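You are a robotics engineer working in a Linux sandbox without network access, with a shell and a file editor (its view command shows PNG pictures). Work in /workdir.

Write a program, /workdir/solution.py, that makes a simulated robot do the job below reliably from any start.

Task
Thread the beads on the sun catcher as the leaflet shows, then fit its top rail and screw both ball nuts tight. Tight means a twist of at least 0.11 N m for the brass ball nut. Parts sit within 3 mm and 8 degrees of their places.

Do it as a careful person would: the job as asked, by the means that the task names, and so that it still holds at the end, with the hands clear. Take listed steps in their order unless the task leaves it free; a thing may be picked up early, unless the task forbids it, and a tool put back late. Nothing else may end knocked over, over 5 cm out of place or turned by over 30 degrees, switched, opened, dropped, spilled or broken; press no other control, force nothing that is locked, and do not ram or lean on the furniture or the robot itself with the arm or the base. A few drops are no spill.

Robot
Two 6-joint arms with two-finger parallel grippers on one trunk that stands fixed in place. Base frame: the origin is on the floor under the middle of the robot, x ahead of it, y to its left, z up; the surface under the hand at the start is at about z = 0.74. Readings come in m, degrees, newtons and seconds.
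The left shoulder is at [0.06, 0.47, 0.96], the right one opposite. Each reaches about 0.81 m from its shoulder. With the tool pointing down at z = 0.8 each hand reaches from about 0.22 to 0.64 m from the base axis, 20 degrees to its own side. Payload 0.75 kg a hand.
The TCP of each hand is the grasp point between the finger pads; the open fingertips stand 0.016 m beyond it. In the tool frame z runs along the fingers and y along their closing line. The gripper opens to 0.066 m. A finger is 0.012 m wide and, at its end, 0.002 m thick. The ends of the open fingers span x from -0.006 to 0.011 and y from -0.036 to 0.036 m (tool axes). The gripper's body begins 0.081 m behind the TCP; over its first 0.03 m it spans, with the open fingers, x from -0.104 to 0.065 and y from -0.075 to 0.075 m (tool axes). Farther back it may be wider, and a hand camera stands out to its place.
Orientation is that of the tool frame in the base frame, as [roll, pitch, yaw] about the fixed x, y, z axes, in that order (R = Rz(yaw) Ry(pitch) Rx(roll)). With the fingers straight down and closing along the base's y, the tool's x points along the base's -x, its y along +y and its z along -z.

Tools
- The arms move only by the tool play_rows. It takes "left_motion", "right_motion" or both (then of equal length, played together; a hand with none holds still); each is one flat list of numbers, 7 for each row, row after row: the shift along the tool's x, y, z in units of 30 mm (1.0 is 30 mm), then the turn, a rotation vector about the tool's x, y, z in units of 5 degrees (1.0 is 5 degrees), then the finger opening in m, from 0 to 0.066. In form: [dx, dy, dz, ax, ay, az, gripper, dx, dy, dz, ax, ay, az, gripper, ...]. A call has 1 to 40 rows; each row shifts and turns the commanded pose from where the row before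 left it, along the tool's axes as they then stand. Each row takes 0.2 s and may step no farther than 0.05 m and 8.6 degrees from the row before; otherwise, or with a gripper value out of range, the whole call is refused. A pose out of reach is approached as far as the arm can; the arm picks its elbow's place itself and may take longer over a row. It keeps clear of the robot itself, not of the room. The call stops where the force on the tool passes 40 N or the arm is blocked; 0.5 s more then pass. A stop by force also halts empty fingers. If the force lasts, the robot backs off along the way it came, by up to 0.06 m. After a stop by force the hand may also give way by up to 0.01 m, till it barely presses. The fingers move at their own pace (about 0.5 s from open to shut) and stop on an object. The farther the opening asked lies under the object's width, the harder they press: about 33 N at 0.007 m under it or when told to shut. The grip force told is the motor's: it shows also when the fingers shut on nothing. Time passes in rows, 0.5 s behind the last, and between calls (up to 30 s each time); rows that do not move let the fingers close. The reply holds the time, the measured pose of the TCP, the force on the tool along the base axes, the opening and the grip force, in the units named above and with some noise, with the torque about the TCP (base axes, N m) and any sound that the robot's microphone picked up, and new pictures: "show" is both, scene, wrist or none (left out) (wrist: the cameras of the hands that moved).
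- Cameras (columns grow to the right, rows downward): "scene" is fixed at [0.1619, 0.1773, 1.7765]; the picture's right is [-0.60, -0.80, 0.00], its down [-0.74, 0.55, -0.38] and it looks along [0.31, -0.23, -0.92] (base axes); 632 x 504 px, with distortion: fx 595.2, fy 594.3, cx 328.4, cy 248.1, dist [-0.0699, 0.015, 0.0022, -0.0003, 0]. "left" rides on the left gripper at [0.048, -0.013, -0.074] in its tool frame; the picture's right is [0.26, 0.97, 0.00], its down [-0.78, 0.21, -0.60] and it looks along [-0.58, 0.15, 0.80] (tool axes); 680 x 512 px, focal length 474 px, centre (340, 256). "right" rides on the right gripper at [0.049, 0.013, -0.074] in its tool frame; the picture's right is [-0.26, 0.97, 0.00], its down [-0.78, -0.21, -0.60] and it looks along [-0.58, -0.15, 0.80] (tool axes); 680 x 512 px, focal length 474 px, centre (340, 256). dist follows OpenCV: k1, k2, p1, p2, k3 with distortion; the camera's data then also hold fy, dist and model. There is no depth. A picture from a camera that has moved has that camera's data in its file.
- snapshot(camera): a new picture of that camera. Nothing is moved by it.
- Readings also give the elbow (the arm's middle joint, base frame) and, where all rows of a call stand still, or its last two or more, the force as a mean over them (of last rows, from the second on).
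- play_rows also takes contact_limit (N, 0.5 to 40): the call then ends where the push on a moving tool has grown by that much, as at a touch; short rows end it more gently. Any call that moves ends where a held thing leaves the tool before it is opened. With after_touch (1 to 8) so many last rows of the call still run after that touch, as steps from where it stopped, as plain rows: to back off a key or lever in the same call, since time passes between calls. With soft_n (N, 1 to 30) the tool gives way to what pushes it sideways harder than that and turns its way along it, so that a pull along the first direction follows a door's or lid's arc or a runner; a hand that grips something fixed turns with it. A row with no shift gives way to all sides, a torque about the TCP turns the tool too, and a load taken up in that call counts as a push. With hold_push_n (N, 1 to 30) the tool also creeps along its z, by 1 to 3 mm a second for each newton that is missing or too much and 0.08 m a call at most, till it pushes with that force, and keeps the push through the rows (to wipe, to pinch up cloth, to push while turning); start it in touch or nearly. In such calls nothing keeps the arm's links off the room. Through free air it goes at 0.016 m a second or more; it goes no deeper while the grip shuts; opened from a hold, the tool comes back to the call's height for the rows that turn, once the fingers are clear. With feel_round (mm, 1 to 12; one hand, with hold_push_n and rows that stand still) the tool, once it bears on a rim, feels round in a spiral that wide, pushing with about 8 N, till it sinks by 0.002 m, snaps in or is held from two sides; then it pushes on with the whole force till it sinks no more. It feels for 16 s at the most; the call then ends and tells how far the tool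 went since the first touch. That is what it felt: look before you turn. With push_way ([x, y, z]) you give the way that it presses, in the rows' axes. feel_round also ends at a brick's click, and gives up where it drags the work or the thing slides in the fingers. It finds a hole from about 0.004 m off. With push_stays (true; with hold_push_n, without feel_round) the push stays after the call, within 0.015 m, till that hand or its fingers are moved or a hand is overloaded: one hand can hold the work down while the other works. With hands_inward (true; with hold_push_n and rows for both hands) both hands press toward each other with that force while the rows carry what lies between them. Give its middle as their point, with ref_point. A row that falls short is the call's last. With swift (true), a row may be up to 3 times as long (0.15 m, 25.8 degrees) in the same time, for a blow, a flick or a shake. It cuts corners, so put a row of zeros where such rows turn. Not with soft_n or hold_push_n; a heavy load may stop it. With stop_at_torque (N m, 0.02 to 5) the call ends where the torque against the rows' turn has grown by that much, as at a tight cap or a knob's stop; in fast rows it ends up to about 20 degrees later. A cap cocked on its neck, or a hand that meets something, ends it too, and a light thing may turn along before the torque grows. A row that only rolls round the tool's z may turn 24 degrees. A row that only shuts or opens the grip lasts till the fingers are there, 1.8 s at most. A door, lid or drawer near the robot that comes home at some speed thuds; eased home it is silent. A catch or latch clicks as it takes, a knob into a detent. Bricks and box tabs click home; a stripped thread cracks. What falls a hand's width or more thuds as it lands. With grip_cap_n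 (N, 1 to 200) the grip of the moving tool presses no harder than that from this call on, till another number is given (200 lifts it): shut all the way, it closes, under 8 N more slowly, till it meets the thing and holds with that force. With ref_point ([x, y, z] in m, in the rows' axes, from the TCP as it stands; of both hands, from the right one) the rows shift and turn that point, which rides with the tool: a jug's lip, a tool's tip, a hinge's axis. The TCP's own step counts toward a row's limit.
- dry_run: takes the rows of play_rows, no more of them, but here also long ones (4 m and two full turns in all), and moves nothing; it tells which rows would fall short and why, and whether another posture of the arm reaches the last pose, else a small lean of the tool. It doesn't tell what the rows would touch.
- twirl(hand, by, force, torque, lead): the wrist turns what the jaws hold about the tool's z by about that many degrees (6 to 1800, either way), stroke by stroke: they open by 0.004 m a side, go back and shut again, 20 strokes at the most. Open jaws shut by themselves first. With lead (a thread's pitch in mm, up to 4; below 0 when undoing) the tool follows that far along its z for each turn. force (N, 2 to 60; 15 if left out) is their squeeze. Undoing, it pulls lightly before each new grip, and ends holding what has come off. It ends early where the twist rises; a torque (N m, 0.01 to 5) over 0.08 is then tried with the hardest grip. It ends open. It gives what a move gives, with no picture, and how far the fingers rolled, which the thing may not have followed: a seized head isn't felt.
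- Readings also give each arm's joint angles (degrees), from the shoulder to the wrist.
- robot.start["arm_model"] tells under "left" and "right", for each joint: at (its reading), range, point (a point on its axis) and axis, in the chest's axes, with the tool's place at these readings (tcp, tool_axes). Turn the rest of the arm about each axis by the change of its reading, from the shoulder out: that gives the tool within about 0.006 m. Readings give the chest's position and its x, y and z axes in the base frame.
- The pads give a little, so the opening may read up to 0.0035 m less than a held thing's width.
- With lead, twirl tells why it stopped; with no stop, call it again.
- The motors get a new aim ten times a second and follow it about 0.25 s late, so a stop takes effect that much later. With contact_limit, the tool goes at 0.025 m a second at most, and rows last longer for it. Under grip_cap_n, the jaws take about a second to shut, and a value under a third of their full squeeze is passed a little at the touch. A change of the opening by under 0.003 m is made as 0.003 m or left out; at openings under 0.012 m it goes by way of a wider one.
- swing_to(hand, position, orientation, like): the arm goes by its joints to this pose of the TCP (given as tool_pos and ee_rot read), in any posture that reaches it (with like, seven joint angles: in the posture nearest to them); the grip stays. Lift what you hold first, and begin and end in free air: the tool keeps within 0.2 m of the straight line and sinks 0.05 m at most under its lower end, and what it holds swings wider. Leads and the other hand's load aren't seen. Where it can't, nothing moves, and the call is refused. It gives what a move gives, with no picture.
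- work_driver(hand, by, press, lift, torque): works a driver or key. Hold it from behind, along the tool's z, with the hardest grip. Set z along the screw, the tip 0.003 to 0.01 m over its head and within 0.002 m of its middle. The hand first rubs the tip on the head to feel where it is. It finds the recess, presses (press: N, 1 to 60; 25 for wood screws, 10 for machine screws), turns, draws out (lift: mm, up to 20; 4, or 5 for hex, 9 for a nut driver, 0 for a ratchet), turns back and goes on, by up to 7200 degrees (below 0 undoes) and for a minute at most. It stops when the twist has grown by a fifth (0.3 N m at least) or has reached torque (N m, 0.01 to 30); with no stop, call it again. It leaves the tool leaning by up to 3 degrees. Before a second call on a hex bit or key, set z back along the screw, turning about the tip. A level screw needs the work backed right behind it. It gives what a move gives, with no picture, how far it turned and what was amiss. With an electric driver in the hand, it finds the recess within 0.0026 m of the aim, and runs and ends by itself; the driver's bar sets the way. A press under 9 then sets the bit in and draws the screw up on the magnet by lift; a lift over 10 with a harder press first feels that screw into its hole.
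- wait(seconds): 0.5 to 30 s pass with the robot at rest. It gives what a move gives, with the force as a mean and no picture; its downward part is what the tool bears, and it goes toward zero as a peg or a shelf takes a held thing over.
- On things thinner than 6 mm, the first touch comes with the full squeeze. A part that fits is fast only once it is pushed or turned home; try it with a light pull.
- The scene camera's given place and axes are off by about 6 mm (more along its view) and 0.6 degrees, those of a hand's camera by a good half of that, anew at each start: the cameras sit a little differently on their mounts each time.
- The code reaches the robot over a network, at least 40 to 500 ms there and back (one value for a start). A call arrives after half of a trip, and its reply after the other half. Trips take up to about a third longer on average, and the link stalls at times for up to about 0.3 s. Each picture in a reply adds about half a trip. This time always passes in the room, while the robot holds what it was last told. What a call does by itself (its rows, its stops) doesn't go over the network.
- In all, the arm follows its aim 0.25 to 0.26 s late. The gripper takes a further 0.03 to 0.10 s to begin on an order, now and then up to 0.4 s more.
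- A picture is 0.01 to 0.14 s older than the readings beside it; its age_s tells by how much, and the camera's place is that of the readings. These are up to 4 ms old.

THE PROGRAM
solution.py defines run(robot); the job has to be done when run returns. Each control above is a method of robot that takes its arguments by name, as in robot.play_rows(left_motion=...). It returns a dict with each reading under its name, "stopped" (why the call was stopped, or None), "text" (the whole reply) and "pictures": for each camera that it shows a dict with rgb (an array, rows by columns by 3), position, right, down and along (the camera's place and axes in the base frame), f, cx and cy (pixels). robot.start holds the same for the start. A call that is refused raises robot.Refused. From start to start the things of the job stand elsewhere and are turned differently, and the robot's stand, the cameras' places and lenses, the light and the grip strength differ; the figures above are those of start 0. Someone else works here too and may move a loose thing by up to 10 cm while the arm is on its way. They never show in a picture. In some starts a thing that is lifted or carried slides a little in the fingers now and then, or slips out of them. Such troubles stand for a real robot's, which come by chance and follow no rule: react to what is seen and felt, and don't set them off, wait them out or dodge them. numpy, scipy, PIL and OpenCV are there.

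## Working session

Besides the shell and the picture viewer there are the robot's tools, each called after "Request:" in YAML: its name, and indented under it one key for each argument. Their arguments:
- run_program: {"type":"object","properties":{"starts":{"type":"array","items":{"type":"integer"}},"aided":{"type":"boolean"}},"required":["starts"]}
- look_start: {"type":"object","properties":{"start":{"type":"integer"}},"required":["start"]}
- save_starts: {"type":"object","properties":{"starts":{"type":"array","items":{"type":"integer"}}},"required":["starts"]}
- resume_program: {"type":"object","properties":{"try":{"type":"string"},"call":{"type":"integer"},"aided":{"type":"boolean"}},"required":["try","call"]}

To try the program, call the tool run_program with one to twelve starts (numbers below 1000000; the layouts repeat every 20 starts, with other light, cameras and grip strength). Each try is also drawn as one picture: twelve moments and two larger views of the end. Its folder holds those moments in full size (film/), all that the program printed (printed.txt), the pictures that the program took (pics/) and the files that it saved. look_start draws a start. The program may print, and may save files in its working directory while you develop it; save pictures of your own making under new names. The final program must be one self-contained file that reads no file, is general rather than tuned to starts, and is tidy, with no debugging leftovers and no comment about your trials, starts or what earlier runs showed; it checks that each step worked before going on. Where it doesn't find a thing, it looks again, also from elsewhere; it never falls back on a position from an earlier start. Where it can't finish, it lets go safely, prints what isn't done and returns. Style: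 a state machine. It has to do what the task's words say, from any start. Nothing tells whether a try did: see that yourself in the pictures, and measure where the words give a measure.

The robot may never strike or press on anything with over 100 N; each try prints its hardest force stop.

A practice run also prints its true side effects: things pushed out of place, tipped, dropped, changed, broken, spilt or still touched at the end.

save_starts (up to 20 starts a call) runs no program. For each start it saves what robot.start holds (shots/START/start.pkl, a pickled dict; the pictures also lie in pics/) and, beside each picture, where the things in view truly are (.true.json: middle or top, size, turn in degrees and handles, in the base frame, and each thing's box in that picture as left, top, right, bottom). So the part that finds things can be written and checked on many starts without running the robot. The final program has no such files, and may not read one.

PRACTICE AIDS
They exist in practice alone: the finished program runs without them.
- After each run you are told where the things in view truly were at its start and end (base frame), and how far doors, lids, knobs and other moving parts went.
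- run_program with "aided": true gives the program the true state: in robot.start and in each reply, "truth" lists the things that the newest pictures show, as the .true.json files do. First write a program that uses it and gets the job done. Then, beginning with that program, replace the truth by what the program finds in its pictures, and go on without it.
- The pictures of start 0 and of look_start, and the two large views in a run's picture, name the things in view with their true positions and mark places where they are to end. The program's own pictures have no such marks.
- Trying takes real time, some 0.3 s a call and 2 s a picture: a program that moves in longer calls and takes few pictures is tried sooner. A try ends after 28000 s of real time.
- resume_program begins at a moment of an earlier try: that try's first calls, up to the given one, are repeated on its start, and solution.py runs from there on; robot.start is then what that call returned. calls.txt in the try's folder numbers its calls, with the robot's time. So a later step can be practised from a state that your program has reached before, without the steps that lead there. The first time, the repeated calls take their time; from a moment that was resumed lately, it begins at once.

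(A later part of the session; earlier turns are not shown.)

```bash
cd /workdir && ls && wc -l src/*.py && cat build.py && cat src/i_job.py
```

```text
base.py
build.py
cal0.py
e1.py
e2.py
e3.py
e4.py
e5.py
e6.py
e7.py
e8.py
ed.py
err.py
err2.py
fing.py
geo.py
hv.py
lib.py
mont.py
mv.py
ns.sh
pics
prof.py
runs
shots
solution.py
src
start0
t1.py
t10.py
t11.py
t12.py
t13.py
t14.py
t15.py
t16.py
t17.py
t18.py
t19.py
t2.py
t20.py
t21.py
t22.py
t23.py
t24.py
t25.py
t26.py
t27.py
t28.py
t29.py
t3.py
t30.py
t31.py
t32.py
t33.py
t34.py
t4.py
t5.py
t6.py
t7.py
t8.py
t9.py
tips.py
tmp
vis0.py
   169 src/a_geometry.py
   105 src/b_shapes.py
   232 src/c_vision.py
   376 src/d_arm.py
    70 src/dev.py
   132 src/e_parts.py
   173 src/f_room.py
   301 src/g_plans.py
   361 src/h_worker.py
   397 src/i_job.py
  2316 total
"""python build.py            -> final solution.py
   python build.py dev [extra.py] [K=V ...] -> with logging (and an experiment that overrides things)"""
import glob, sys
text = "".join(open(f).read() for f in sorted(glob.glob("/workdir/src/[a-z]_*.py")))
if len(sys.argv) == 1:
    text = "".join(l for l in text.splitlines(True) if not l.rstrip().endswith("# DEV"))
else:
    flags = dict(a.split("=") for a in sys.argv[2:] if "=" in a)
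    text += f"\n\nFLAGS = {flags!r}\n" + open("/workdir/src/dev.py").read()
    if "resume" in flags:
        import pickle
        text += f"\nRESUME = {pickle.load(open('/workdir/runs/' + flags['resume'] + '/ckpt.pkl', 'rb'))[int(flags['call'])]!r}\n"
    for a in sys.argv[2:]:
        if "=" not in a: text += "\n" + open(a).read()
compile(text, "solution.py", "exec")
open("/workdir/solution.py", "w").write(text)
print(text.count("\n"), "lines")


# --------------------------------------------------------------------- job

TIGHT = 0.11  # The least twist of a tight nut, in N m.
STROKE = 145  # The wrist rolls this far to either side.
FEED = 0.7 * MM  # One stroke takes a nut down by this much.
CLEAR = 0.046  # With this opening the fingers roll round a nut without touching it.


class Job(Worker):
    """The state machine. Each state is a method that returns the next state."""

    PATIENCE = 10  # So many setbacks in a row, and the job is given up.

    def __init__(self, robot):
        super().__init__(robot)
        self.todo = [list(stage) for stage in STAGES]
        self.step = self.part = self.grip = self.nut_pose = None
        self.calibrated = self.unchecked = self.seated = False
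        self.setbacks = self.surveys = self.carries = self.strokes = self.tightenings = 0
        self.drags, self.tried = [], []

    def work(self, state=None):
        state = state or self.calibrate
        while state:
            note("state", state.__name__, checkpoint(self, state))  # DEV
            try:
                state = state()
            except (Trouble, np.linalg.LinAlgError) as trouble:
                note("TROUBLE", str(trouble))  # DEV
                print(f"Setback: {trouble}.")
                self.setbacks += 1
                state = self.recover if self.setbacks < self.PATIENCE else self.finish
            if self.setbacks > self.PATIENCE + 3:
                state = self.report()

    def calibrate(self):
        finger_views, frame_views = [], []
        self.calibration.reset()
        for arm in self.arms[::-1]:
            self.arm = arm
            finger_views += self.search_fingers()
        for arm in self.arms:
            self.use(arm)
            frame_views.append(self.search_frame(moved=not frame_views))
            frame_views += self.circle_frame(((35, 5, 0.27), (40, 30, 0.25), (0, 35, 0.36), (-40, 30, 0.25),
                                              (-35, 5, 0.27), (0, -10, 0.36), (0, 15, 0.22)))
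        if min(sum(view.arm is arm for view in frame_views) for arm in self.arms) < 5:
            raise Trouble("too few pictures show the frame")
        self.calibration.refine(finger_views, frame_views)
        self.calibrated = True
        note("calibrated", len(frame_views), self.calibration.place, self.left.errors, self.right.errors)  # DEV
        return self.survey

    def survey(self):
        """Looks over the whole table, each time from other sides."""
        views, twist = [], (0, 30, -30)[self.surveys % 3]
        self.surveys += 1
        for arm in sorted(self.arms, key=lambda arm: arm is not self.arm):
            self.use(arm)
            views += [self.look_at(np.array([x, y, TABLE]), twist, tilt, 0.34) for x, y, tilt in SURVEY[arm.side]]
        self.room.survey(views, 0.3 if self.setbacks < 3 else 0.2)
        note("surveyed", len(self.room.loose), [str(p) for p in self.room.loose if p.kind in ("nut", "rail")])  # DEV
        return self.search if self.lost else self.place_frame

    @property
    def lost(self):
        """The kinds of parts of which fewer lie about than are still needed."""
        needed = Counter(step.kind for stage in self.todo for step in stage if step.kind != "twist")
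        return needed - Counter(part.kind for part in self.room.loose)

    def search(self):
        """Looks from all sides for lost parts that have fallen onto the frame's base or beside it."""
        views = []
        for arm in sorted(self.arms, key=lambda arm: arm is not self.arm):
            self.use(arm)
            views += self.circle_frame(((0, 15, 0.24), (60, 0, 0.24), (0, -30, 0.24), (-60, 0, 0.24)))
        if views:
            self.room.search_base(views, self.lost)
        note("searched", len(views), self.lost, [(str(p), p.pose.p) for p in self.room.loose if length(p.pose.p - self.room.frame.p) < 0.15])  # DEV
        return self.place_frame

    def place_frame(self):
        """Brings the frame to where both arms can work on it."""
        if not self.room.portable or self.carries > 4:
            return self.choose
        frame = self.room.frame
        now = self.planner.reach_cost(frame.p, heading(frame.R[:, 0]))[0] + self.planner.crowding(frame)
        if now < (140 if self.room.mounted else 40):
            return self.choose
        cost, carry = self.planner.frame_place()
        note("frame plan", now, cost, carry and (carry.arm.side, carry.grip[:3], carry.goal.p, heading(carry.goal.R[:, 0]), carry.lift))  # DEV
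        if cost + 20 > now or not carry:
            return self.choose
        self.carries += 1
        self.use(carry.arm)
        for part in self.room.loose:
            part.pose = self.room.carried(part, carry.goal)
        self.carry_frame(carry.goal, carry.grip, carry.lift)
        for arm in sorted(self.arms, key=lambda arm: arm is not self.arm):
            self.use(arm)
            self.search_frame(moved=arm is carry.arm)
            self.circle_frame(((35, 25, 0.25), (-35, 25, 0.25)))
            note("frame now", self.calibration.place)  # DEV
        return self.choose if self.room.frame.is_near(carry.goal, 0.015, 10) else self.place_frame

    def choose(self):
        """Picks a step of the stage that is due, and the part and the arm for it."""
        self.todo = [stage for stage in self.todo if stage]
        if not self.todo:
            return self.finish
        if self.todo[0][0].kind == "twist":
            self.step = self.todo[0][-1]
            self.part = next(part for part in self.room.mounted if part.kind == "nut" and part.pose.p[0] * self.step.x > 0)
            self.use(self.right)
            self.nut_pose, self.strokes, self.seated = self.room.frame @ self.part.pose, 0, False
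            return self.reach_nut
        options = [(10 * (arm is not self.arm) + 300 * length(part.pose.p - arm.home.p)
                    + 150 * sum(side == arm.side and length(point - part.pose.p) < 0.015 for side, point in self.tried),
                    (step, part, arm))
                   for step in self.todo[0] for part in self.room.loose if part.kind == step.kind
                   for arm in ([self.right] if part.kind in ("nut", "rail") else self.arms)]
        if not options:
            raise Trouble(f"no {self.todo[0][0].kind} part is to be seen")
        _, (self.step, self.part, arm) = cheapest(options, lambda option: self.planner.handling(*option[::-1]))
        note("chosen", self.step, arm.side, self.part.pose.p)  # DEV
        self.tried.append((arm.side, self.part.pose.p))
        self.use(arm)
        return self.fetch

    def fetch(self):
        """Looks at the part, and takes it if it stands so that it can be mounted."""
        arm, part = self.arm, self.part
        _, grips = self.planner.mounting(arm, part, self.step)
        for _ in range(2):
            self.inspect(part, grips[0] if grips else self.planner.any_grip(arm, part)[1])
            _, grips = self.planner.mounting(arm, part, self.step)
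            note("mounting", _, grips and [grip[:3] for grip in grips])  # DEV
            if not grips or not part.stands:
                return self.regrasp
            if self.faces(part, grips[0]):
                break
        with self.trying(grips[0].at(part.pose.p)):
            self.take(part, grips[0])
        self.grip, self.unchecked = grips[1], True
        return {"rail": self.fit_rail, "nut": self.start_nut}.get(part.kind, self.thread)

    def regrasp(self):
        """Stands a lying part up, or moves a part to where it is easier to get at."""
        arm, part, planner = self.arm, self.part, self.planner
        self.setbacks += 0.4
        cost, turn = (np.inf, None) if part.stands else planner.standing_up(arm, part)
        if not turn:
            cost, turn = planner.moving(arm, part, lambda part: planner.mounting(arm, part, self.step) if part.stands
                                        else planner.standing_up(arm, part))
        note("regrasp", cost, turn and (turn.grip[:3], turn.spot, heading(-turn.axes[:, 0]), angle_between(-turn.axes[:, 2], UP)))  # DEV
        if not turn:
            raise Trouble(f"the {part} can't be got at")
        with self.trying(turn.grip.at(part.pose.p)):
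            self.take(part, turn.grip)
            self.put_down(turn.spot, turn.axes)
        return self.fetch

    def thread(self):
        """Puts the held bead over its rod's tip and lets it slide down."""
        with self.trying(self.grip.at(self.room.frame.out([self.step.x * MM, 0, ROD_TOP * MM]))):
            Insertion(self, self.step.x, self.grip.axes).slip_on(10)
        self.let_go(11 * MM)
        self.arm.shift(UP * 0.03, step=0.015)
        return self.check

    def fit_rail(self):
        """Lowers the held rail over both studs, down to the posts' shoulders."""
        arm, rail, sighting = self.arm, self.held, Sighting(self.room)
        way_round = turn_z(180 * ((self.grip.axes @ rail.pose.R[:, 0]) @ sighting.pose.R[:, 0] < 0))

        def tool_over(gap):
            return sighting.pose @ Pose(UP * (STUD_TOP + gap + RAIL[2] / 2) * MM, way_round) @ rail.pose.inverse()

        def ends():
            return sighting.pose.into((arm.tool @ rail.pose).out([[x * MM, 0, -RAIL[2] / 2 * MM] for x in POSTS])) / MM

        for attempt in range(4):
            for x in POSTS:
                aside = sighting.pose.R[:, 0] * 0.8 * x * MM - tool_over(0).R[:, 1] * 0.03
                self.travel(arm.reachable(tool_over(48).shifted(aside)), rest=3, show="wrist")
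                if not self.sight(sighting, 1.5 * (attempt > 0 and x < 0)):
                    raise Trouble("the frame isn't where it was")
            arm.go(tool_over(48), tool_over(24), rest=0)
            for _ in range(10):
                arm.hover(tool_over(4).p, 0.6 * MM)
                self.watch_held()
                misses = length(abs(ends()[:, :2]) - [POSTS[1], 0])
                note("over", ends().ravel(), misses)  # DEV
                if misses.max() < 1.0 and np.ptp(ends()[:, 2]) < 4:
                    break
                arm.shift(UP * 0.015)
                arm.twist(arm.tool.step_to(tool_over(0))[:3])
                arm.offsets = []
            arm.sink(tool_over(SHOULDER - STUD_TOP - 1).p[2], 4 * MM, 6.0)
            self.watch_held(2.0)
            note("down", ends().ravel(), arm.read("contact_force"))  # DEV
            if ends()[:, 2].max() < SHOULDER + 6:
                self.let_go(13 * MM)
                arm.shift(UP * 0.04, step=0.012)
                return self.check
            arm.shift(UP * 0.04, step=0.008)
        raise Trouble("the rail doesn't go on")

    def start_nut(self):
        """Sets the held nut on its stud and gives it a first turn."""
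        arm, insertion = self.arm, Insertion(self, self.step.x, self.grip.axes)
        insertion.slip_on(4)
        arm.roll(STROKE - arm.rolled, 12)
        note("started", insertion.miss(), arm.read("contact_force"))  # DEV
        arm.shift(UP * 4 * MM)
        self.let_go(13 * MM)
        arm.shift(UP * 0.04, step=0.012)
        return self.check

    def follow_nut(self, view):
        """Finds the nut on its stud, which the frame may have been dragged along with. Its height is reckoned."""
        nut, covariance = self.part, spread(0.7, (2, 2, 0.1))
        prior = upright([*self.nut_pose.p[:2], TABLE + nut.pose.p[2]])
        fit, _ = nut.fit(view, prior, covariance)
        if support(fit, least=40) < 0.6:
            shifts = level_grid((-12, 13), (-12, 13), 0.0, 4).reshape(-1, 3) * MM
            fit, _ = nut.best_fit(view, [prior.shifted(shift) for shift in shifts], covariance)
        note("nut", (fit.pose.p - self.room.frame.out([self.step.x * MM, 0, self.step.z * MM])) / MM, "in tool", view.tool.into(fit.pose.p) / MM, fit.found, fit.expected, pose=fit.pose, kind="nut")  # DEV
        if support(fit, least=40) < 0.4:
            raise Trouble("the nut isn't to be seen on its stud")
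        self.nut_pose = upright(fit.pose.p)

    def lower_nut(self, by):
        """Notes that the nut has gone down its stud, at most to the rail."""
        self.part.pose = upright([self.step.x * MM, 0, max(self.part.pose.p[2] - by, self.step.z * MM)])

    def reach_nut(self):
        """Brings the open hand down around a started nut."""
        arm = self.arm
        grip = Grip(arm.bearing(self.nut_pose.p) + STROKE - 100, 0, CLEAR, TURN_HOLD)
        self.travel(arm.reachable(grip.at(self.nut_pose.p + UP * 0.045)), grip=CLEAR, rest=2, show="wrist")
        self.follow_nut(arm.look())
        arm.go(grip.at(self.nut_pose.p + UP * 0.04), rest=0)
        arm.hover(grip.at(self.nut_pose.p + UP * 0.022).p, 1.5 * MM)
        arm.sink(grip.at(self.nut_pose.p + UP * 5 * MM).p[2])
        return self.wind_back

    def wind_back(self):
        """Rolls the open hand back around the nut until it comes to rest centred on it.

        Rolling shakes the joints loose, so the hand settles where the command has it; that is what gets corrected.
        """
        arm = self.arm
        self.strokes += 1
        if self.strokes > 20:
            raise Trouble("the nut doesn't get tight")
        arm.set_grip(CLEAR, rest=4, show="wrist")
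        self.follow_nut(arm.look())
        if length((arm.tool.out(TURN_HOLD) - self.nut_pose.p)[:2]) > 7 * MM:
            arm.shift(UP * 0.04, step=0.012)
            return self.reach_nut
        hold = COLLAR_HOLD + [0, 0, 4 * MM] if self.seated else TURN_HOLD
        for attempt in range(12):
            if arm.rolled < 60 - STROKE:
                arm.roll(100 - STROKE - arm.rolled)
            arm.roll(-STROKE - arm.rolled, show="wrist")
            self.follow_nut(arm.look())
            miss = arm.tool.into(self.nut_pose.p) - hold
            centred = np.all(abs(miss) < np.array([1.4, 1.8, 2.0]) * (1 + attempt / 12) * MM)
            if length(miss) > 0.7 * MM and not (centred and self.seated):
                arm.shift(arm.tool.R @ miss * 0.7)
            if centred:
                return self.tighten if self.seated else self.run_down
        raise Trouble("the hand doesn't get centred on the nut")

    @property
    def twist(self):
        """The twist on the nut: the torque that is read, less the wrist's own drag."""
        return self.arm.torque - max(np.median(self.drags or [0.06]), 0.04)

    def run_down(self):
        """Turns the nut by one stroke of the wrist, slowly where it may meet the rail."""
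        arm = self.arm
        near = self.part.pose.p[2] < (self.step.z + 2.2) * MM
        self.seated = self.strokes % 12 == 0
        arm.set_grip(0.0, rest=6, grip_cap_n=200)
        for _ in range(4):
            stopped = arm.roll(60, 5.1 if near else 12.1, stop_at_torque=0.08)
            note("stroke", stopped and stopped[:60], arm.rolled, arm.read("moment"), arm.load, arm.opening)  # DEV
            if stopped or self.twist > 0.08:
                self.seated = near
                self.lower_nut(3 * MM if near else 1.5 * MM)
                break
            self.lower_nut(FEED / 4)
            self.drags.append(arm.torque)
        return self.wind_back

    def tighten(self):
        """Takes the seated nut by its collar and turns it bit by bit until the twist is well over the least.

        The fingers slip round the collar until they bear on its flats. They go down to it without
        rolling, since an open fingertip that low would catch on the rail.
        """
        arm, twists, start = self.arm, [], self.arm.command.p
        arm.set_grip(0.02, rest=4)
        arm.sink(self.nut_pose.p[2] + COLLAR_HOLD[2], 2 * MM)
        note("collar", arm.tool.into(self.nut_pose.p) / MM, arm.load, (arm.command.p - start) / MM)  # DEV
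        arm.set_grip(0.0, rest=6, grip_cap_n=200)
        openings = []  # DEV
        enough, most = (1.5 if self.tightenings < 2 else 1.3) * TIGHT, 0.0
        while len(twists) < 24 and most < enough:
            arm.roll(2.5)
            twists.append(self.twist)
            openings.append(arm.opening / MM)  # DEV
            most = max(most, np.sum(twists[-3:]) / 3)
        note("tight" if most >= enough else "not tight", most, np.median(self.drags), np.array(twists), arm.load, arm.read("grasp_force"), np.array(openings).round(1))  # DEV
        arm.set_grip(0.03, rest=4)
        if most < enough:
            self.seated = most > 0.07
            self.tightenings += self.seated
            arm.shift(start - arm.command.p + UP * 0.012, -UP * 0.012, step=0.008)
            return self.wind_back
        print(f"The nut at {self.step.x} mm took a twist of {most:.2f} N m.")
        self.unchecked = True
        arm.shift(UP * 0.04, step=0.012)
        return self.check

    def in_place(self):
        """Looks, if need be from several sides, whether the part of the step sits in its place."""
        step, room = self.step, self.room
        part, pose = Part(step.kind.replace("twist", "nut"), None), upright([step.x * MM, 0, step.z * MM])
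        self.calibration.loosen_frame(*((5, 3) if step.kind == "twist" else (1.5, 0.7)))
        for twist in (0, 45, -45):
            view = self.look_at(room.frame.out([step.x * MM / 2, 0, (step.z + 70) * MM / 2]), twist, 10, 0.24)
            if not self.calibration.see_frame(view, (16, 10, 6, 4, 2.5, 2.5), 30):
                note("check: no frame")  # DEV
                if not self.calibration.find_frame(view, moved=True):
                    continue
            fit, _ = part.fit(view, room.frame @ pose, spread(1.5, (0.7, 0.7, 1.5)), (6, 4, 2.5, 2.5))
            note("check", self.calibration.place, (room.frame @ pose).step_to(fit.pose), fit.found, fit.expected, "absent:", part.fit(view, room.frame @ pose.shifted(UP * 0.02), spread(1.5, (0.7, 0.7, 1.5)), (6, 4, 2.5, 2.5))[0].found, pose=fit.pose, kind=part.kind)  # DEV
            if support(fit, least=25) > 0.45 and abs(fit.pose.p[2] - TABLE - step.z * MM) < (2 if step.kind == "twist" else 3) * MM:
                return True
        return False

    def tick_off(self):
        self.room.mount(self.part, self.step)
        self.todo[0].remove(self.step)
        self.setbacks, self.tightenings, self.unchecked = 0, 0, False
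        self.tried, self.left.snags, self.right.snags = [], [], []

    def check(self):
        """Makes sure of a step before the next one is begun."""
        if not self.in_place():
            raise Trouble(f"the {self.part} isn't in its place")
        self.tick_off()
        return self.choose

    def free_hand(self):
        """Puts a held part back where it came from, or else lets go of whatever is between the fingers."""
        arm = self.arm
        if self.held and arm.opening > self.held.width - 7 * MM:
            arm.shift(UP * 0.03, step=0.01)
            self.put_down(*self.origin)
            self.unchecked = False
        else:
            self.let_go(max(0.012, 0.03 - arm.opening))
            arm.shift(UP * 0.03, step=0.01)

    def recover(self):
        """Frees the hand, finds the frame anew, and sees whether the last step has worked after all."""
        self.free_hand()
        self.park()
        self.arm.swing_to(self.arm.home)
        if not self.calibrated:
            return self.calibrate
        self.search_frame(moved=True)
        self.circle_frame(((35, 25, 0.25), (-35, 25, 0.25)))
        if self.unchecked and self.in_place():
            self.tick_off()
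        self.unchecked = False
        return self.survey

    def finish(self):
        """Takes the hands away."""
        self.free_hand()
        self.park()
        return self.report

    def report(self):
        missing = [f"{step.kind} at {step.x} mm" for stage in self.todo for step in stage]
        print("Not done: " + ", ".join(missing) if missing else "The sun catcher is assembled.")


def run(robot):
    Job(robot).work()
```

```bash
cd /workdir && cat src/a_geometry.py src/b_shapes.py src/c_vision.py
```

```text
"""Assembles the bead sun catcher: beads, top rail and both ball nuts.

Both arms first calibrate themselves on the sun catcher's frame. From then on
every part is located by fitting its outline to the hand cameras' pictures, on
the table and again in the fingers. A state machine (class Job) does the steps
of the leaflet in order and checks each one before it goes on.

Lengths are in metres unless marked MM, angles in degrees.
"""
from collections import Counter, namedtuple
from contextlib import contextmanager
from functools import lru_cache

import cv2
import numpy as np
from scipy.spatial import ConvexHull
from scipy.spatial.distance import cdist
from scipy.spatial.transform import Rotation

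MM = 1e-3
UP = np.array([0.0, 0.0, 1.0])
TABLE = 0.74
FELT = TABLE + 5 * MM
SAFE = 0.945  # A tool at this height clears the frame, also with a part in its fingers.

# The leaflet's layers from the bottom up, as colours on the three rods.
PATTERN = (("blue", "green", "blue"),
           ("green", "yellow", "green"),
           ("yellow", "orange", "yellow"),
           ("red", "blue", "red"),
           ("purple", "red", "purple"))


class Trouble(Exception):
    """A step did not work as expected."""


# ---------------------------------------------------------------- geometry

def turn_y(angle):
    c, s = np.cos(np.radians(angle)), np.sin(np.radians(angle))
    return np.array([[c, 0, s], [0, 1, 0], [-s, 0, c]])


def turn_z(angle):
    c, s = np.cos(np.radians(angle)), np.sin(np.radians(angle))
    return np.array([[c, -s, 0], [s, c, 0], [0, 0, 1]])


def turn(vector):
    return cv2.Rodrigues(np.radians(np.asarray(vector, float)))[0]


def turn_of(matrix):
    return Rotation.from_matrix(matrix).as_rotvec(degrees=True)


def unit(vector):
    return vector / max(np.linalg.norm(vector), 1e-12)


def length(vector):
    return np.linalg.norm(vector, axis=-1)


def angle_between(a, b):
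    return np.degrees(np.arccos(np.clip(unit(a) @ unit(b), -1, 1)))


def heading(vector):
    return np.degrees(np.arctan2(vector[1], vector[0]))


def wrap(angle, period=360):
    return (angle + period / 2) % period - period / 2


def swing(a, b):
    """The least turn that takes direction a to direction b."""
    axis = np.cross(a, b)
    if length(axis) < 1e-9:
        axis = np.cross(a, [0.6, 0.8, 0.0])
    return turn(unit(axis) * angle_between(a, b))


def pointing(azimuth, tilt=0.0):
    """Tool axes with the fingers down, then raised by tilt toward azimuth."""
    return turn_z(azimuth) @ turn_y(-tilt) @ np.diag([-1.0, 1.0, -1.0])


class Pose(namedtuple("Pose", "p R")):
    """A place p and axes R (as columns)."""

    def out(self, points):
        return np.asarray(points) @ self.R.T + self.p

    def into(self, points):
        return (np.asarray(points) - self.p) @ self.R

    def __matmul__(self, other):
        return Pose(self.out(other.p), self.R @ other.R)

    def inverse(self):
        return Pose(-self.p @ self.R, self.R.T)

    def shifted(self, by):
        return Pose(self.p + by, self.R)

    def backed(self, distance):
        return self.shifted(-self.R[:, 2] * distance)

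    def nudged(self, step):
        """Turned by step[:3] about its own origin and shifted by step[3:] mm."""
        return Pose(self.p + step[3:] * MM, turn(step[:3]) @ self.R)

    def step_to(self, other):
        return np.r_[turn_of(other.R @ self.R.T), (other.p - self.p) / MM]

    def is_near(self, other, distance, angle):
        step = self.step_to(other)
        return length(step[:3]) < angle and length(step[3:]) * MM < distance

    @property
    def axis(self):
        return self.R[:, 2]


def upright(point, yaw=0.0):
    return Pose(np.array(point, float), turn_z(yaw))


def spread(turns, shifts, axes=np.eye(3)):
    """Covariance of a pose step from deviations (degrees, mm) along axes."""
    basis = np.kron(np.eye(2), axes)
    return basis @ np.diag(np.r_[np.broadcast_to(turns, 3), np.broadcast_to(shifts, 3)] ** 2.0) @ basis.T


class Linkage:
    """Closed-form kinematics of one arm."""

    UPPER = np.array([0.0595, 0.0, 0.3])
    FORE = 0.3
    HAND = 0.1998

    def __init__(self, model, chest):
        self.shoulder = np.array(model["point"][1]) + chest
        self.sense = np.sign(model["axis"][0][2])

    def forward(self, q):
        R = turn_z(self.sense * q[0]) @ turn_y(q[1])
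        p = self.shoulder + R @ self.UPPER
        R = R @ turn_y(q[2])
        p = p + R[:, 2] * self.FORE
        R = R @ turn_z(self.sense * q[3]) @ turn_y(q[4]) @ turn_z(self.sense * q[5])
        return Pose(p + R[:, 2] * self.HAND, R)

    def inverse(self, pose):
        """Joint angles for a pose; beyond reach, those of the stretched arm."""
        wrist = pose.p - pose.axis * self.HAND - self.shoulder
        upper = length(self.UPPER)
        crank = np.arctan2(self.UPPER[0], self.UPPER[2])
        cosine = (wrist @ wrist - upper ** 2 - self.FORE ** 2) / (2 * upper * self.FORE)
        bend = np.arccos(np.clip(cosine, -1, 1))
        lean = (np.arctan2(np.hypot(wrist[0], wrist[1]), wrist[2]) - crank
                - np.arctan2(self.FORE * np.sin(bend), upper + self.FORE * np.cos(bend)))
        waist, lean, elbow = heading(wrist), np.degrees(lean), np.degrees(bend + crank)
        M = (turn_z(waist) @ turn_y(lean + elbow)).T @ pose.R
        return np.array([self.sense * waist, lean, elbow, self.sense * heading(M[:, 2]),
                         angle_between(M[:, 2], UP), self.sense * heading([-M[2, 0], M[2, 1]])])


# ------------------------------------------------------------------ shapes

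# A convex piece of a thing. tone: the mix of R, G, B that is higher on it than around it.
# hides: it covers other outlines. trust: its outline counts only above this z.
# sight: it shows only while the z of the direction to the eye is between these.
# mark: it lies on another piece, which doesn't hide it.
Solid = namedtuple("Solid", "points tone hides trust sight mark", defaults=(True, -1.0, (-2, 2), False))

TONES = {"brass": (0.3, 0.7, -1.25), "walnut": (0.45, -1.1, 0.0), "dark": (-0.4, -0.4, -0.2),
         "light": (0.3, 0.7, -0.2),
         "blue": (-1.0, 0.0, 1.0), "green": (-1.0, 1.2, -0.2), "purple": (0.2, -1.2, 1.0),
         "red": (1.0, -1.15, 0.0), "orange": (1.0, -0.6, -0.6), "yellow": (0.5, 0.5, -1.2)}


def lathe(profile, x=0.0, count=32):
    """Points of a body turned about z from (radius, z) pairs in mm."""
    a = np.arange(count) * 2 * np.pi / count
    return np.vstack([np.c_[x + r * np.cos(a), r * np.sin(a), np.full(count, z)] for r, z in profile]) * MM


def slab(size, middle_z, rounding):
    """Points of a box with rounded edges, from measures in mm."""
    a, e = np.meshgrid(*[np.linspace(0, np.pi / 2, 4)] * 2)
    corner = np.c_[(np.cos(e) * np.cos(a)).ravel(), (np.cos(e) * np.sin(a)).ravel(), np.sin(e).ravel()]
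    corner = corner * rounding + np.array(size) / 2 - rounding
    signs = [(x, y, z) for x in (1, -1) for y in (1, -1) for z in (1, -1)]
    return (np.vstack([corner * s for s in signs]) + [0, 0, middle_z]) * MM


# The frame, in mm from the middle of its underside; x runs along its row of rods.
BASE = (220, 70, 22)
RODS, ROD_TOP = (-40, 0, 40), 132.2
POSTS, SHOULDER, STUD_TOP = (-88, 88), 124.7, 143.3
ROD_HOLD = ROD_TOP - 12  # The frame is carried by its middle rod at this height.


def stud_shape(x, foot, tone):
    return Solid(lathe([(2.8, foot), (2.8, STUD_TOP - 1.45), (1.73, STUD_TOP)], x), TONES[tone])


FRAME = ([Solid(slab(BASE, 11, 3.6), TONES["walnut"], False, 8 * MM)]
         + [Solid(lathe([(1.74, 22), (1.74, ROD_TOP - 2.2), (1.06, ROD_TOP)], x, 16), TONES["brass"]) for x in RODS]
         + [Solid(lathe([(5.16, 22), (5.16, SHOULDER)], x), TONES["brass"]) for x in POSTS]
         + [stud_shape(x, SHOULDER, "brass") for x in POSTS])


def finger_shape(opening, back=-14.0):
    """Both fingers in the tool's axes, from their tips to z = back (mm)."""
    tip = np.array([[x, y, 15.8] for x in (-1.34, 8.65) for y in (-0.06, 1.52)])
    root = np.array([[x, y, -14.0] for x in (-11.0, 14.2) for y in (2.4, 15.9)])
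    root = tip + (root - tip) * (15.8 - back) / 29.8
    points = np.vstack([tip, root]) * MM + [0, opening / 2, 0]
    return [Solid(points * [1, side, 1], TONES["dark"], True, -8 * MM) for side in (1, -1)]


def hole_marks(radius, z, tone, x=0.0):
    """A hole's mouth, facing up if z is positive. It is dark, but seen straight down its wall may mirror the floor."""
    tone, dark = np.array(tone), np.array(TONES["dark"])
    looks = [(0.7 * dark - 0.5 * tone, (0.25, 0.94), radius), (-tone if tone.any() else dark, (0.94, 2), radius + 0.12)]
    return [Solid(lathe([(r, z)], x, 24), tuple(look), False, sight=sorted(np.sign(z) * np.array(sight)), mark=True)
            for look, sight, r in looks]


def bead_shape(colour, profile):
    """A bead about its middle, from the profile of its upper half. A bicone's grazed faces only mirror the floor."""
    tone, halves = TONES[colour], [lathe([(r, side * z) for r, z in profile], count=48) for side in (1, -1)]
    body = [Solid(np.vstack(halves), tone)]
    if profile is BICONE:
        body = [Solid(points, tone, False, sight=sight)
                for points, sight in zip([body[0].points * [0.96, 0.96, 1], *halves], ((-0.5, 0.5), (0.5, 2), (-2, -0.5)))]
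    return body + hole_marks(2.56, 9.1, tone) + hole_marks(2.56, -9.1, tone)


def arc(radius, height, low, high, middle=0.0):
    """A profile along an ellipse about z = middle."""
    angles = np.linspace(np.arcsin((low - middle) / height), np.arcsin((high - middle) / height), 12)
    return [(radius * np.cos(a), middle + height * np.sin(a)) for a in angles]


# The loose parts about their middles. Beads and nuts have z along their holes, the rail has x along its length.
BALL = arc(10.6, 11.3, 0, 9.9)
BICONE = [(11.38, -0.8), (11.38, 0.8), (5.1, 9.9)]
BARREL = [(9.17 - 1.83 * (z / 9.9) ** 2, z) for z in np.linspace(0, 9.9, 6)]
RAIL = (204, 22, 10)
SHAPES = {"blue": bead_shape("blue", BALL), "yellow": bead_shape("yellow", BALL),
          "orange": bead_shape("orange", arc(12.67, 11.04, 0, 9.9)), "red": bead_shape("red", BARREL),
          "green": bead_shape("green", BICONE), "purple": bead_shape("purple", BICONE),
          "nut": [Solid(lathe(arc(9.1, 9.11, -2, 12.6, 3.5), count=48), TONES["brass"]),
                  Solid(lathe([(7.6, -12.65), (8.2, -12.05), (8.2, 0)], count=48), TONES["brass"]),
                  *hole_marks(3.14, -12.15, TONES["brass"])],
          "rail": [Solid(slab(RAIL, 0, 1.5), TONES["walnut"], True, -3 * MM)]
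          + [mark for x in POSTS + RODS for mark in hole_marks(3.47 if x in POSTS else 2.76, 5, (0, 0, 0), x)]}

# The leaflet's stages. Each step puts a part's middle at x and z of the frame, in mm.
# A nut is first started on its stud; "twist" then runs it down and tightens it.
Step = namedtuple("Step", "kind x z")
BEAD, NUT = 19.8, 25.3
RAIL_TOP = SHOULDER + RAIL[2]
STAGES = ([[Step(colour, x, BASE[2] + BEAD * (layer + 0.5)) for x, colour in zip(RODS, colours)]
           for layer, colours in enumerate(PATTERN)]
          + [[Step("rail", 0, RAIL_TOP - RAIL[2] / 2)],
             [Step("nut", x, STUD_TOP - 3 + NUT / 2) for x in POSTS],
             [Step("twist", x, RAIL_TOP + NUT / 2) for x in POSTS]])


# ------------------------------------------------------------------ vision

class View:
    """One picture of a hand camera, with the camera's and the tool's pose."""

    def __init__(self, arm, picture):
        self.arm, self.joints, self.opening = arm, arm.joints, arm.opening
        self.rgb = np.ascontiguousarray(picture["rgb"])
        self.image = self.rgb.astype(np.float32)
        self.size = np.array(self.rgb.shape[1::-1])
        self.focal = picture["f"]
        self.centre = np.array([picture["cx"], picture["cy"]]) - 0.5
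        self.locate()
        self.blocked = np.zeros(self.rgb.shape[:2], np.uint8)
        for finger in finger_shape(self.opening, -52):
            self.block(self.tool.out(finger.points))
        for side in (1, -1):
            knuckle = slab((50, 50, 20), -52, 0) + [-2 * MM, side * (self.opening / 2 + 31 * MM), 0]
            self.block(self.tool.out(knuckle))

    def locate(self):
        """Takes the poses from the arm's calibration as it now stands."""
        self.tool = self.arm.tool_at(self.joints)
        self.camera = self.tool @ self.arm.mount()

    def block(self, points, margin=2):
        """Marks the picture of a convex body as hidden."""
        hull = cv2.convexHull(np.clip(self.project(points), -5000, 5000).astype(np.float32)).round().astype(np.int32)
        cv2.fillConvexPoly(self.blocked, hull, 1)
        cv2.polylines(self.blocked, [hull], True, 1, 2 * margin + 1)

    def project(self, points):
        local = self.camera.into(points)
        return local[..., :2] / np.maximum(local[..., 2:], 2 * MM) * self.focal + self.centre

    def ray(self, pixel):
        return unit(self.camera.R @ np.r_[(np.asarray(pixel) - self.centre) / self.focal, 1.0])

    def on_level(self, pixel, z):
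        ray = self.ray(pixel)
        return self.camera.p + ray * (z - self.camera.p[2]) / min(ray[2], -1e-3)

    def sample(self, layer, pixels):
        """A layer's values at an array of pixels."""
        shape = pixels.shape[:-1]
        grid = pixels.reshape(-1, shape[-1], 2).astype(np.float32)
        values = cv2.remap(layer, grid, None, cv2.INTER_LINEAR, borderMode=cv2.BORDER_REPLICATE)
        return values.reshape(shape + layer.shape[2:])

    def table_colour(self):
        """The colour that the table's wood has in this picture."""
        colours = self.image[::6, ::6][self.blocked[::6, ::6] == 0]
        r, g, b = colours.T
        wood = colours[(g > 0.78 * r) & (g < r) & (b > 0.65 * g) & (b < 0.92 * g) & (g > 100)]
        return np.median(wood, axis=0) if len(wood) > 100 else np.array([205.0, 180.0, 145.0])

    def shows(self, pixels):
        """Which pixels lie in the picture and aren't hidden."""
        inside = np.all((pixels > 2) & (pixels < self.size - 3), axis=-1)
        at = np.clip(pixels.round(), 0, self.size - 1).astype(int)
        return inside & (self.blocked[at[..., 1], at[..., 0]] == 0)


Outline = namedtuple("Outline", "points pixels normals piece")
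Fit = namedtuple("Fit", "pose info found expected")


def outline_of(view, shape, pose, gap):
    """Samples, gap pixels apart, of the edges that a shape should show in a view."""
    eye = pose.into(view.camera.p)
    parts, hulls = [], {}
    for index, solid in enumerate(shape):
        if not solid.sight[0] < unit(eye - solid.points.mean(axis=0))[2] <= solid.sight[1]:
            continue
        points = solid.points
        depth = view.camera.into(pose.out(points))[:, 2]
        if depth.max() < 20 * MM:
            continue
        if depth.min() < 10 * MM:
            near, far = depth < 10 * MM, np.argmax(depth)
            share = (10 * MM - depth[near]) / (depth[far] - depth[near])
            points = points.copy()
            points[near] += (points[far] - points[near]) * share[:, None]
            depth = np.maximum(depth, 10 * MM)
        pixels = view.project(pose.out(points))
        corners = cv2.convexHull(pixels.astype(np.float32), returnPoints=False)[:, 0]
        following = np.roll(corners, -1)
        sides = pixels[following] - pixels[corners]
        spans = np.maximum(length(sides), 1e-9)
        normals = np.c_[sides[:, 1], -sides[:, 0]] / spans[:, None]
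        if solid.hides:
            hulls[index] = normals, np.sum(pixels[corners] * normals, axis=1), depth.min()
        run = np.r_[0, np.cumsum(spans)]
        marks = np.arange(gap / 2, run[-1], gap)
        k = np.searchsorted(run, marks) - 1
        share = (marks - run[k]) / spans[k]
        a, b = corners[k], following[k]
        deep = share * depth[a] / (share * depth[a] + (1 - share) * depth[b])
        spots = points[a] + (points[b] - points[a]) * deep[:, None]
        rows = np.c_[spots, pixels[a] + sides[k] * share[:, None], normals[k], np.full(len(k), index)]
        parts.append(rows[spots[:, 2] > solid.trust])
    rows = np.vstack(parts) if parts else np.zeros((0, 8))
    rows = rows[view.shows(rows[:, 3:5])]
    flat = np.array([solid.mark for solid in shape])
    for index, (normals, offsets, nearest) in hulls.items():
        outside = np.max(rows[:, 3:5] @ normals.T - offsets, axis=1) > 2.5
        in_front = view.camera.into(pose.out(rows[:, :3]))[:, 2] < nearest
        rows = rows[outside | in_front | (rows[:, 7] == index) | flat[rows[:, 7].astype(int)]]
    return Outline(rows[:, :3], rows[:, 3:5], rows[:, 5:7], rows[:, 7].astype(int))


def find_edges(view, shape, outline, reach):
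    """The best edge within reach pixels of each sample, and its weight."""
    steps = np.arange(-reach - 3, reach + 3.01, 0.5)
    along = outline.normals[:, ::-1] * [-1, 1]
    line = outline.pixels[:, None] + outline.normals[:, None] * steps[:, None]
    colours = sum(view.sample(view.image, line + along[:, None] * side) for side in (-1.2, 0, 1.2)) / 3
    tones = np.array([solid.tone for solid in shape])[outline.piece]
    kernel = np.array([[0.35, 0.8, 1, 0.7, 0, -0.7, -1, -0.8, -0.35]]) / 2.85
    fall = cv2.filter2D(np.einsum("nsc,nc->ns", colours, tones), -1, kernel)[:, 5:-5]
    steps = steps[5:-5]
    best = np.argmax(fall[:, 1:-1] * np.exp(-0.5 * (steps[1:-1] / reach) ** 2), axis=1) + 1
    before, peak, after = (fall[np.arange(len(best)), best + k] for k in (-1, 0, 1))
    offset = steps[best] + 0.25 * np.clip((before - after) / np.minimum(before - 2 * peak + after, -1e-6), -1, 1)
    edges = outline.pixels + outline.normals * offset[:, None]
    good = (peak >= before) & (peak >= after) & (peak > 8) & view.shows(edges)
    return edges, good * np.clip(peak / 30, 0, 1)


def fit_shape(view, shape, prior, covariance, reaches, start=None, gap=4.0):
    """Fits a shape's pose to the edges in a view, given a prior pose and its covariance.

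    found and expected count, per piece, the samples that met an edge and those in view.
    A seventh unknown lets all edges lie a little outside or inside the outline.
    """
    stiffness = np.zeros((7, 7))
    stiffness[:6, :6], stiffness[6, 6] = np.linalg.inv(covariance), 1 / 0.3 ** 2
    step = np.r_[prior.step_to(start) if start else np.zeros(6), 0.0]
    for reach in reaches:
        outline = outline_of(view, shape, prior.nudged(step[:6]), gap)
        if not len(outline.piece):
            return Fit(prior, np.zeros((6, 6)), *np.zeros((2, len(shape))))
        edges, weights = find_edges(view, shape, outline, reach)
        for round_ in range(4):
            pose = prior.nudged(step[:6])
            scale = max(0.7, reach / (1.5 + 1.3 * round_))
            points = pose.out(outline.points)
            local = view.camera.into(points)
            miss = np.sum((view.project(points) - edges) * outline.normals, axis=1) + step[6]
            slope = np.c_[outline.normals, -np.sum(outline.normals * local[:, :2], axis=1) / local[:, 2]]
            slope = slope * (view.focal / local[:, 2:]) @ view.camera.R.T
            rates = np.c_[np.radians(np.cross(points - pose.p, slope)), slope * MM, np.ones(len(miss))]
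            weight = weights / (1 + (miss / scale) ** 2) ** 2 / (1.5 * scale) ** 2
            info = rates.T @ (rates * weight[:, None])
            step -= np.linalg.solve(info + stiffness, rates.T @ (weight * miss) + stiffness @ step)
    info = info[:6, :6] - np.outer(info[:6, 6], info[6, :6]) / (info[6, 6] + stiffness[6, 6])
    found = np.bincount(outline.piece, (weights > 0) & (abs(miss) < 1.3), len(shape))
    return Fit(prior.nudged(step[:6]), info, found, np.bincount(outline.piece, minlength=len(shape)))


def support(fit, pieces=slice(None), least=12):
    """The share of a fit's visible outline that lies on edges."""
    return fit.found[pieces].sum() / max(fit.expected[pieces].sum(), least)


def level_grid(x_range, y_range, z, cell):
    x, y = np.meshgrid(np.arange(*x_range, cell), np.arange(*y_range, cell), indexing="ij")
    return np.stack([x, y, np.full_like(x, z)], axis=-1)


def box_kernel(size, yaw, cell, extent):
    """A picture of a rectangle of this size, turned by yaw, with soft edges."""
    n = int(extent / cell)
    offsets = level_grid((-n, n + 1), (-n, n + 1), 0.0, 1.0) * cell @ turn_z(yaw)
    depth = np.min(np.array(size) / 2 - abs(offsets[..., :2]), axis=-1)
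    return np.clip(depth / cell + 0.5, 0, 1).astype(np.float32)


class Plan:
    """What some views show at one height, as seen from above. Colours are told in shares of the table's."""

    # Lowest and highest hue, least saturation and least brightness.
    PAINTS = {"red": (-14, 13, 0.33, 0.45), "orange": (17, 31, 0.62, 0.62), "gold": (35, 58, 0.52, 0.3),
              "green": (90, 160, 0.25, 0.15), "blue": (200, 245, 0.3, 0.15), "purple": (255, 305, 0.22, 0.15)}

    def __init__(self, views, z, cell=2 * MM, x_range=(0.14, 0.78), y_range=(-0.66, 0.52)):
        self.cell, self.grid = cell, level_grid(x_range, y_range, z, cell)
        pixels = [view.project(self.grid) for view in views]
        self.shown = np.array([view.shows(at) for view, at in zip(views, pixels)])
        self.seen = self.shown.any(axis=0)
        colours = np.float32([view.sample(cv2.GaussianBlur(view.image, (0, 0), 1.0), at) / view.table_colour()
                              for view, at in zip(views, pixels)])
        self.r, self.g, self.b = np.moveaxis(colours, -1, 0)
        hsv = [cv2.cvtColor(layer * np.float32([0.8, 0.7, 0.55]), cv2.COLOR_RGB2HSV) for layer in colours]
        hue, self.saturation, self.value = np.moveaxis(hsv, -1, 0)
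        self.hue = (hue + 30) % 360 - 30

    def share(self, masks):
        """For each cell, the share of the views that show it in which it is masked."""
        return np.float32((masks & self.shown).sum(axis=0) / np.maximum(self.shown.sum(axis=0), 1))

    @property
    def walnut(self):
        r, g, b = self.r, self.g, self.b
        return (g < 0.76) & (r > 1.07 * g) & (r < 1.7 * g) & (b > 0.7 * g) & (r > 0.2)

    def painted(self, paint):
        low, high, saturation, value = self.PAINTS[paint]
        return self.shown & (self.hue > low) & (self.hue < high) & (self.saturation > saturation) & (self.value > value)

    def density(self, paint):
        """How much of a bead-sized patch around each cell has this paint."""
        return cv2.GaussianBlur(self.share(self.painted(paint)), (0, 0), 6 * MM / self.cell)

    def boxes(self, masks, size, yaws, rim, count=1, least=0.55):
        """The likeliest poses of a rectangle that the masks fill, with none of them in a rim around it."""
        evidence = (2 * self.share(masks) - 1) * self.seen
        extent = length(np.add(size, 2 * rim)) / 2
        scores = []
        for yaw in yaws:
            inner = box_kernel(size, yaw, self.cell, extent)
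            band = box_kernel(np.add(size, 2 * rim), yaw, self.cell, extent) - inner
            scores.append(cv2.filter2D(evidence, -1, inner / inner.sum() - 0.6 * band / band.sum(),
                                       borderType=cv2.BORDER_CONSTANT))
        scores, poses = np.array(scores), []
        while len(poses) < count and scores.max() > least:
            k, i, j = np.unravel_index(np.argmax(scores), scores.shape)
            poses.append(upright(self.grid[i, j], yaws[k]))
            scores[:, length(self.grid - self.grid[i, j]) < 0.06] = 0
        return poses
```

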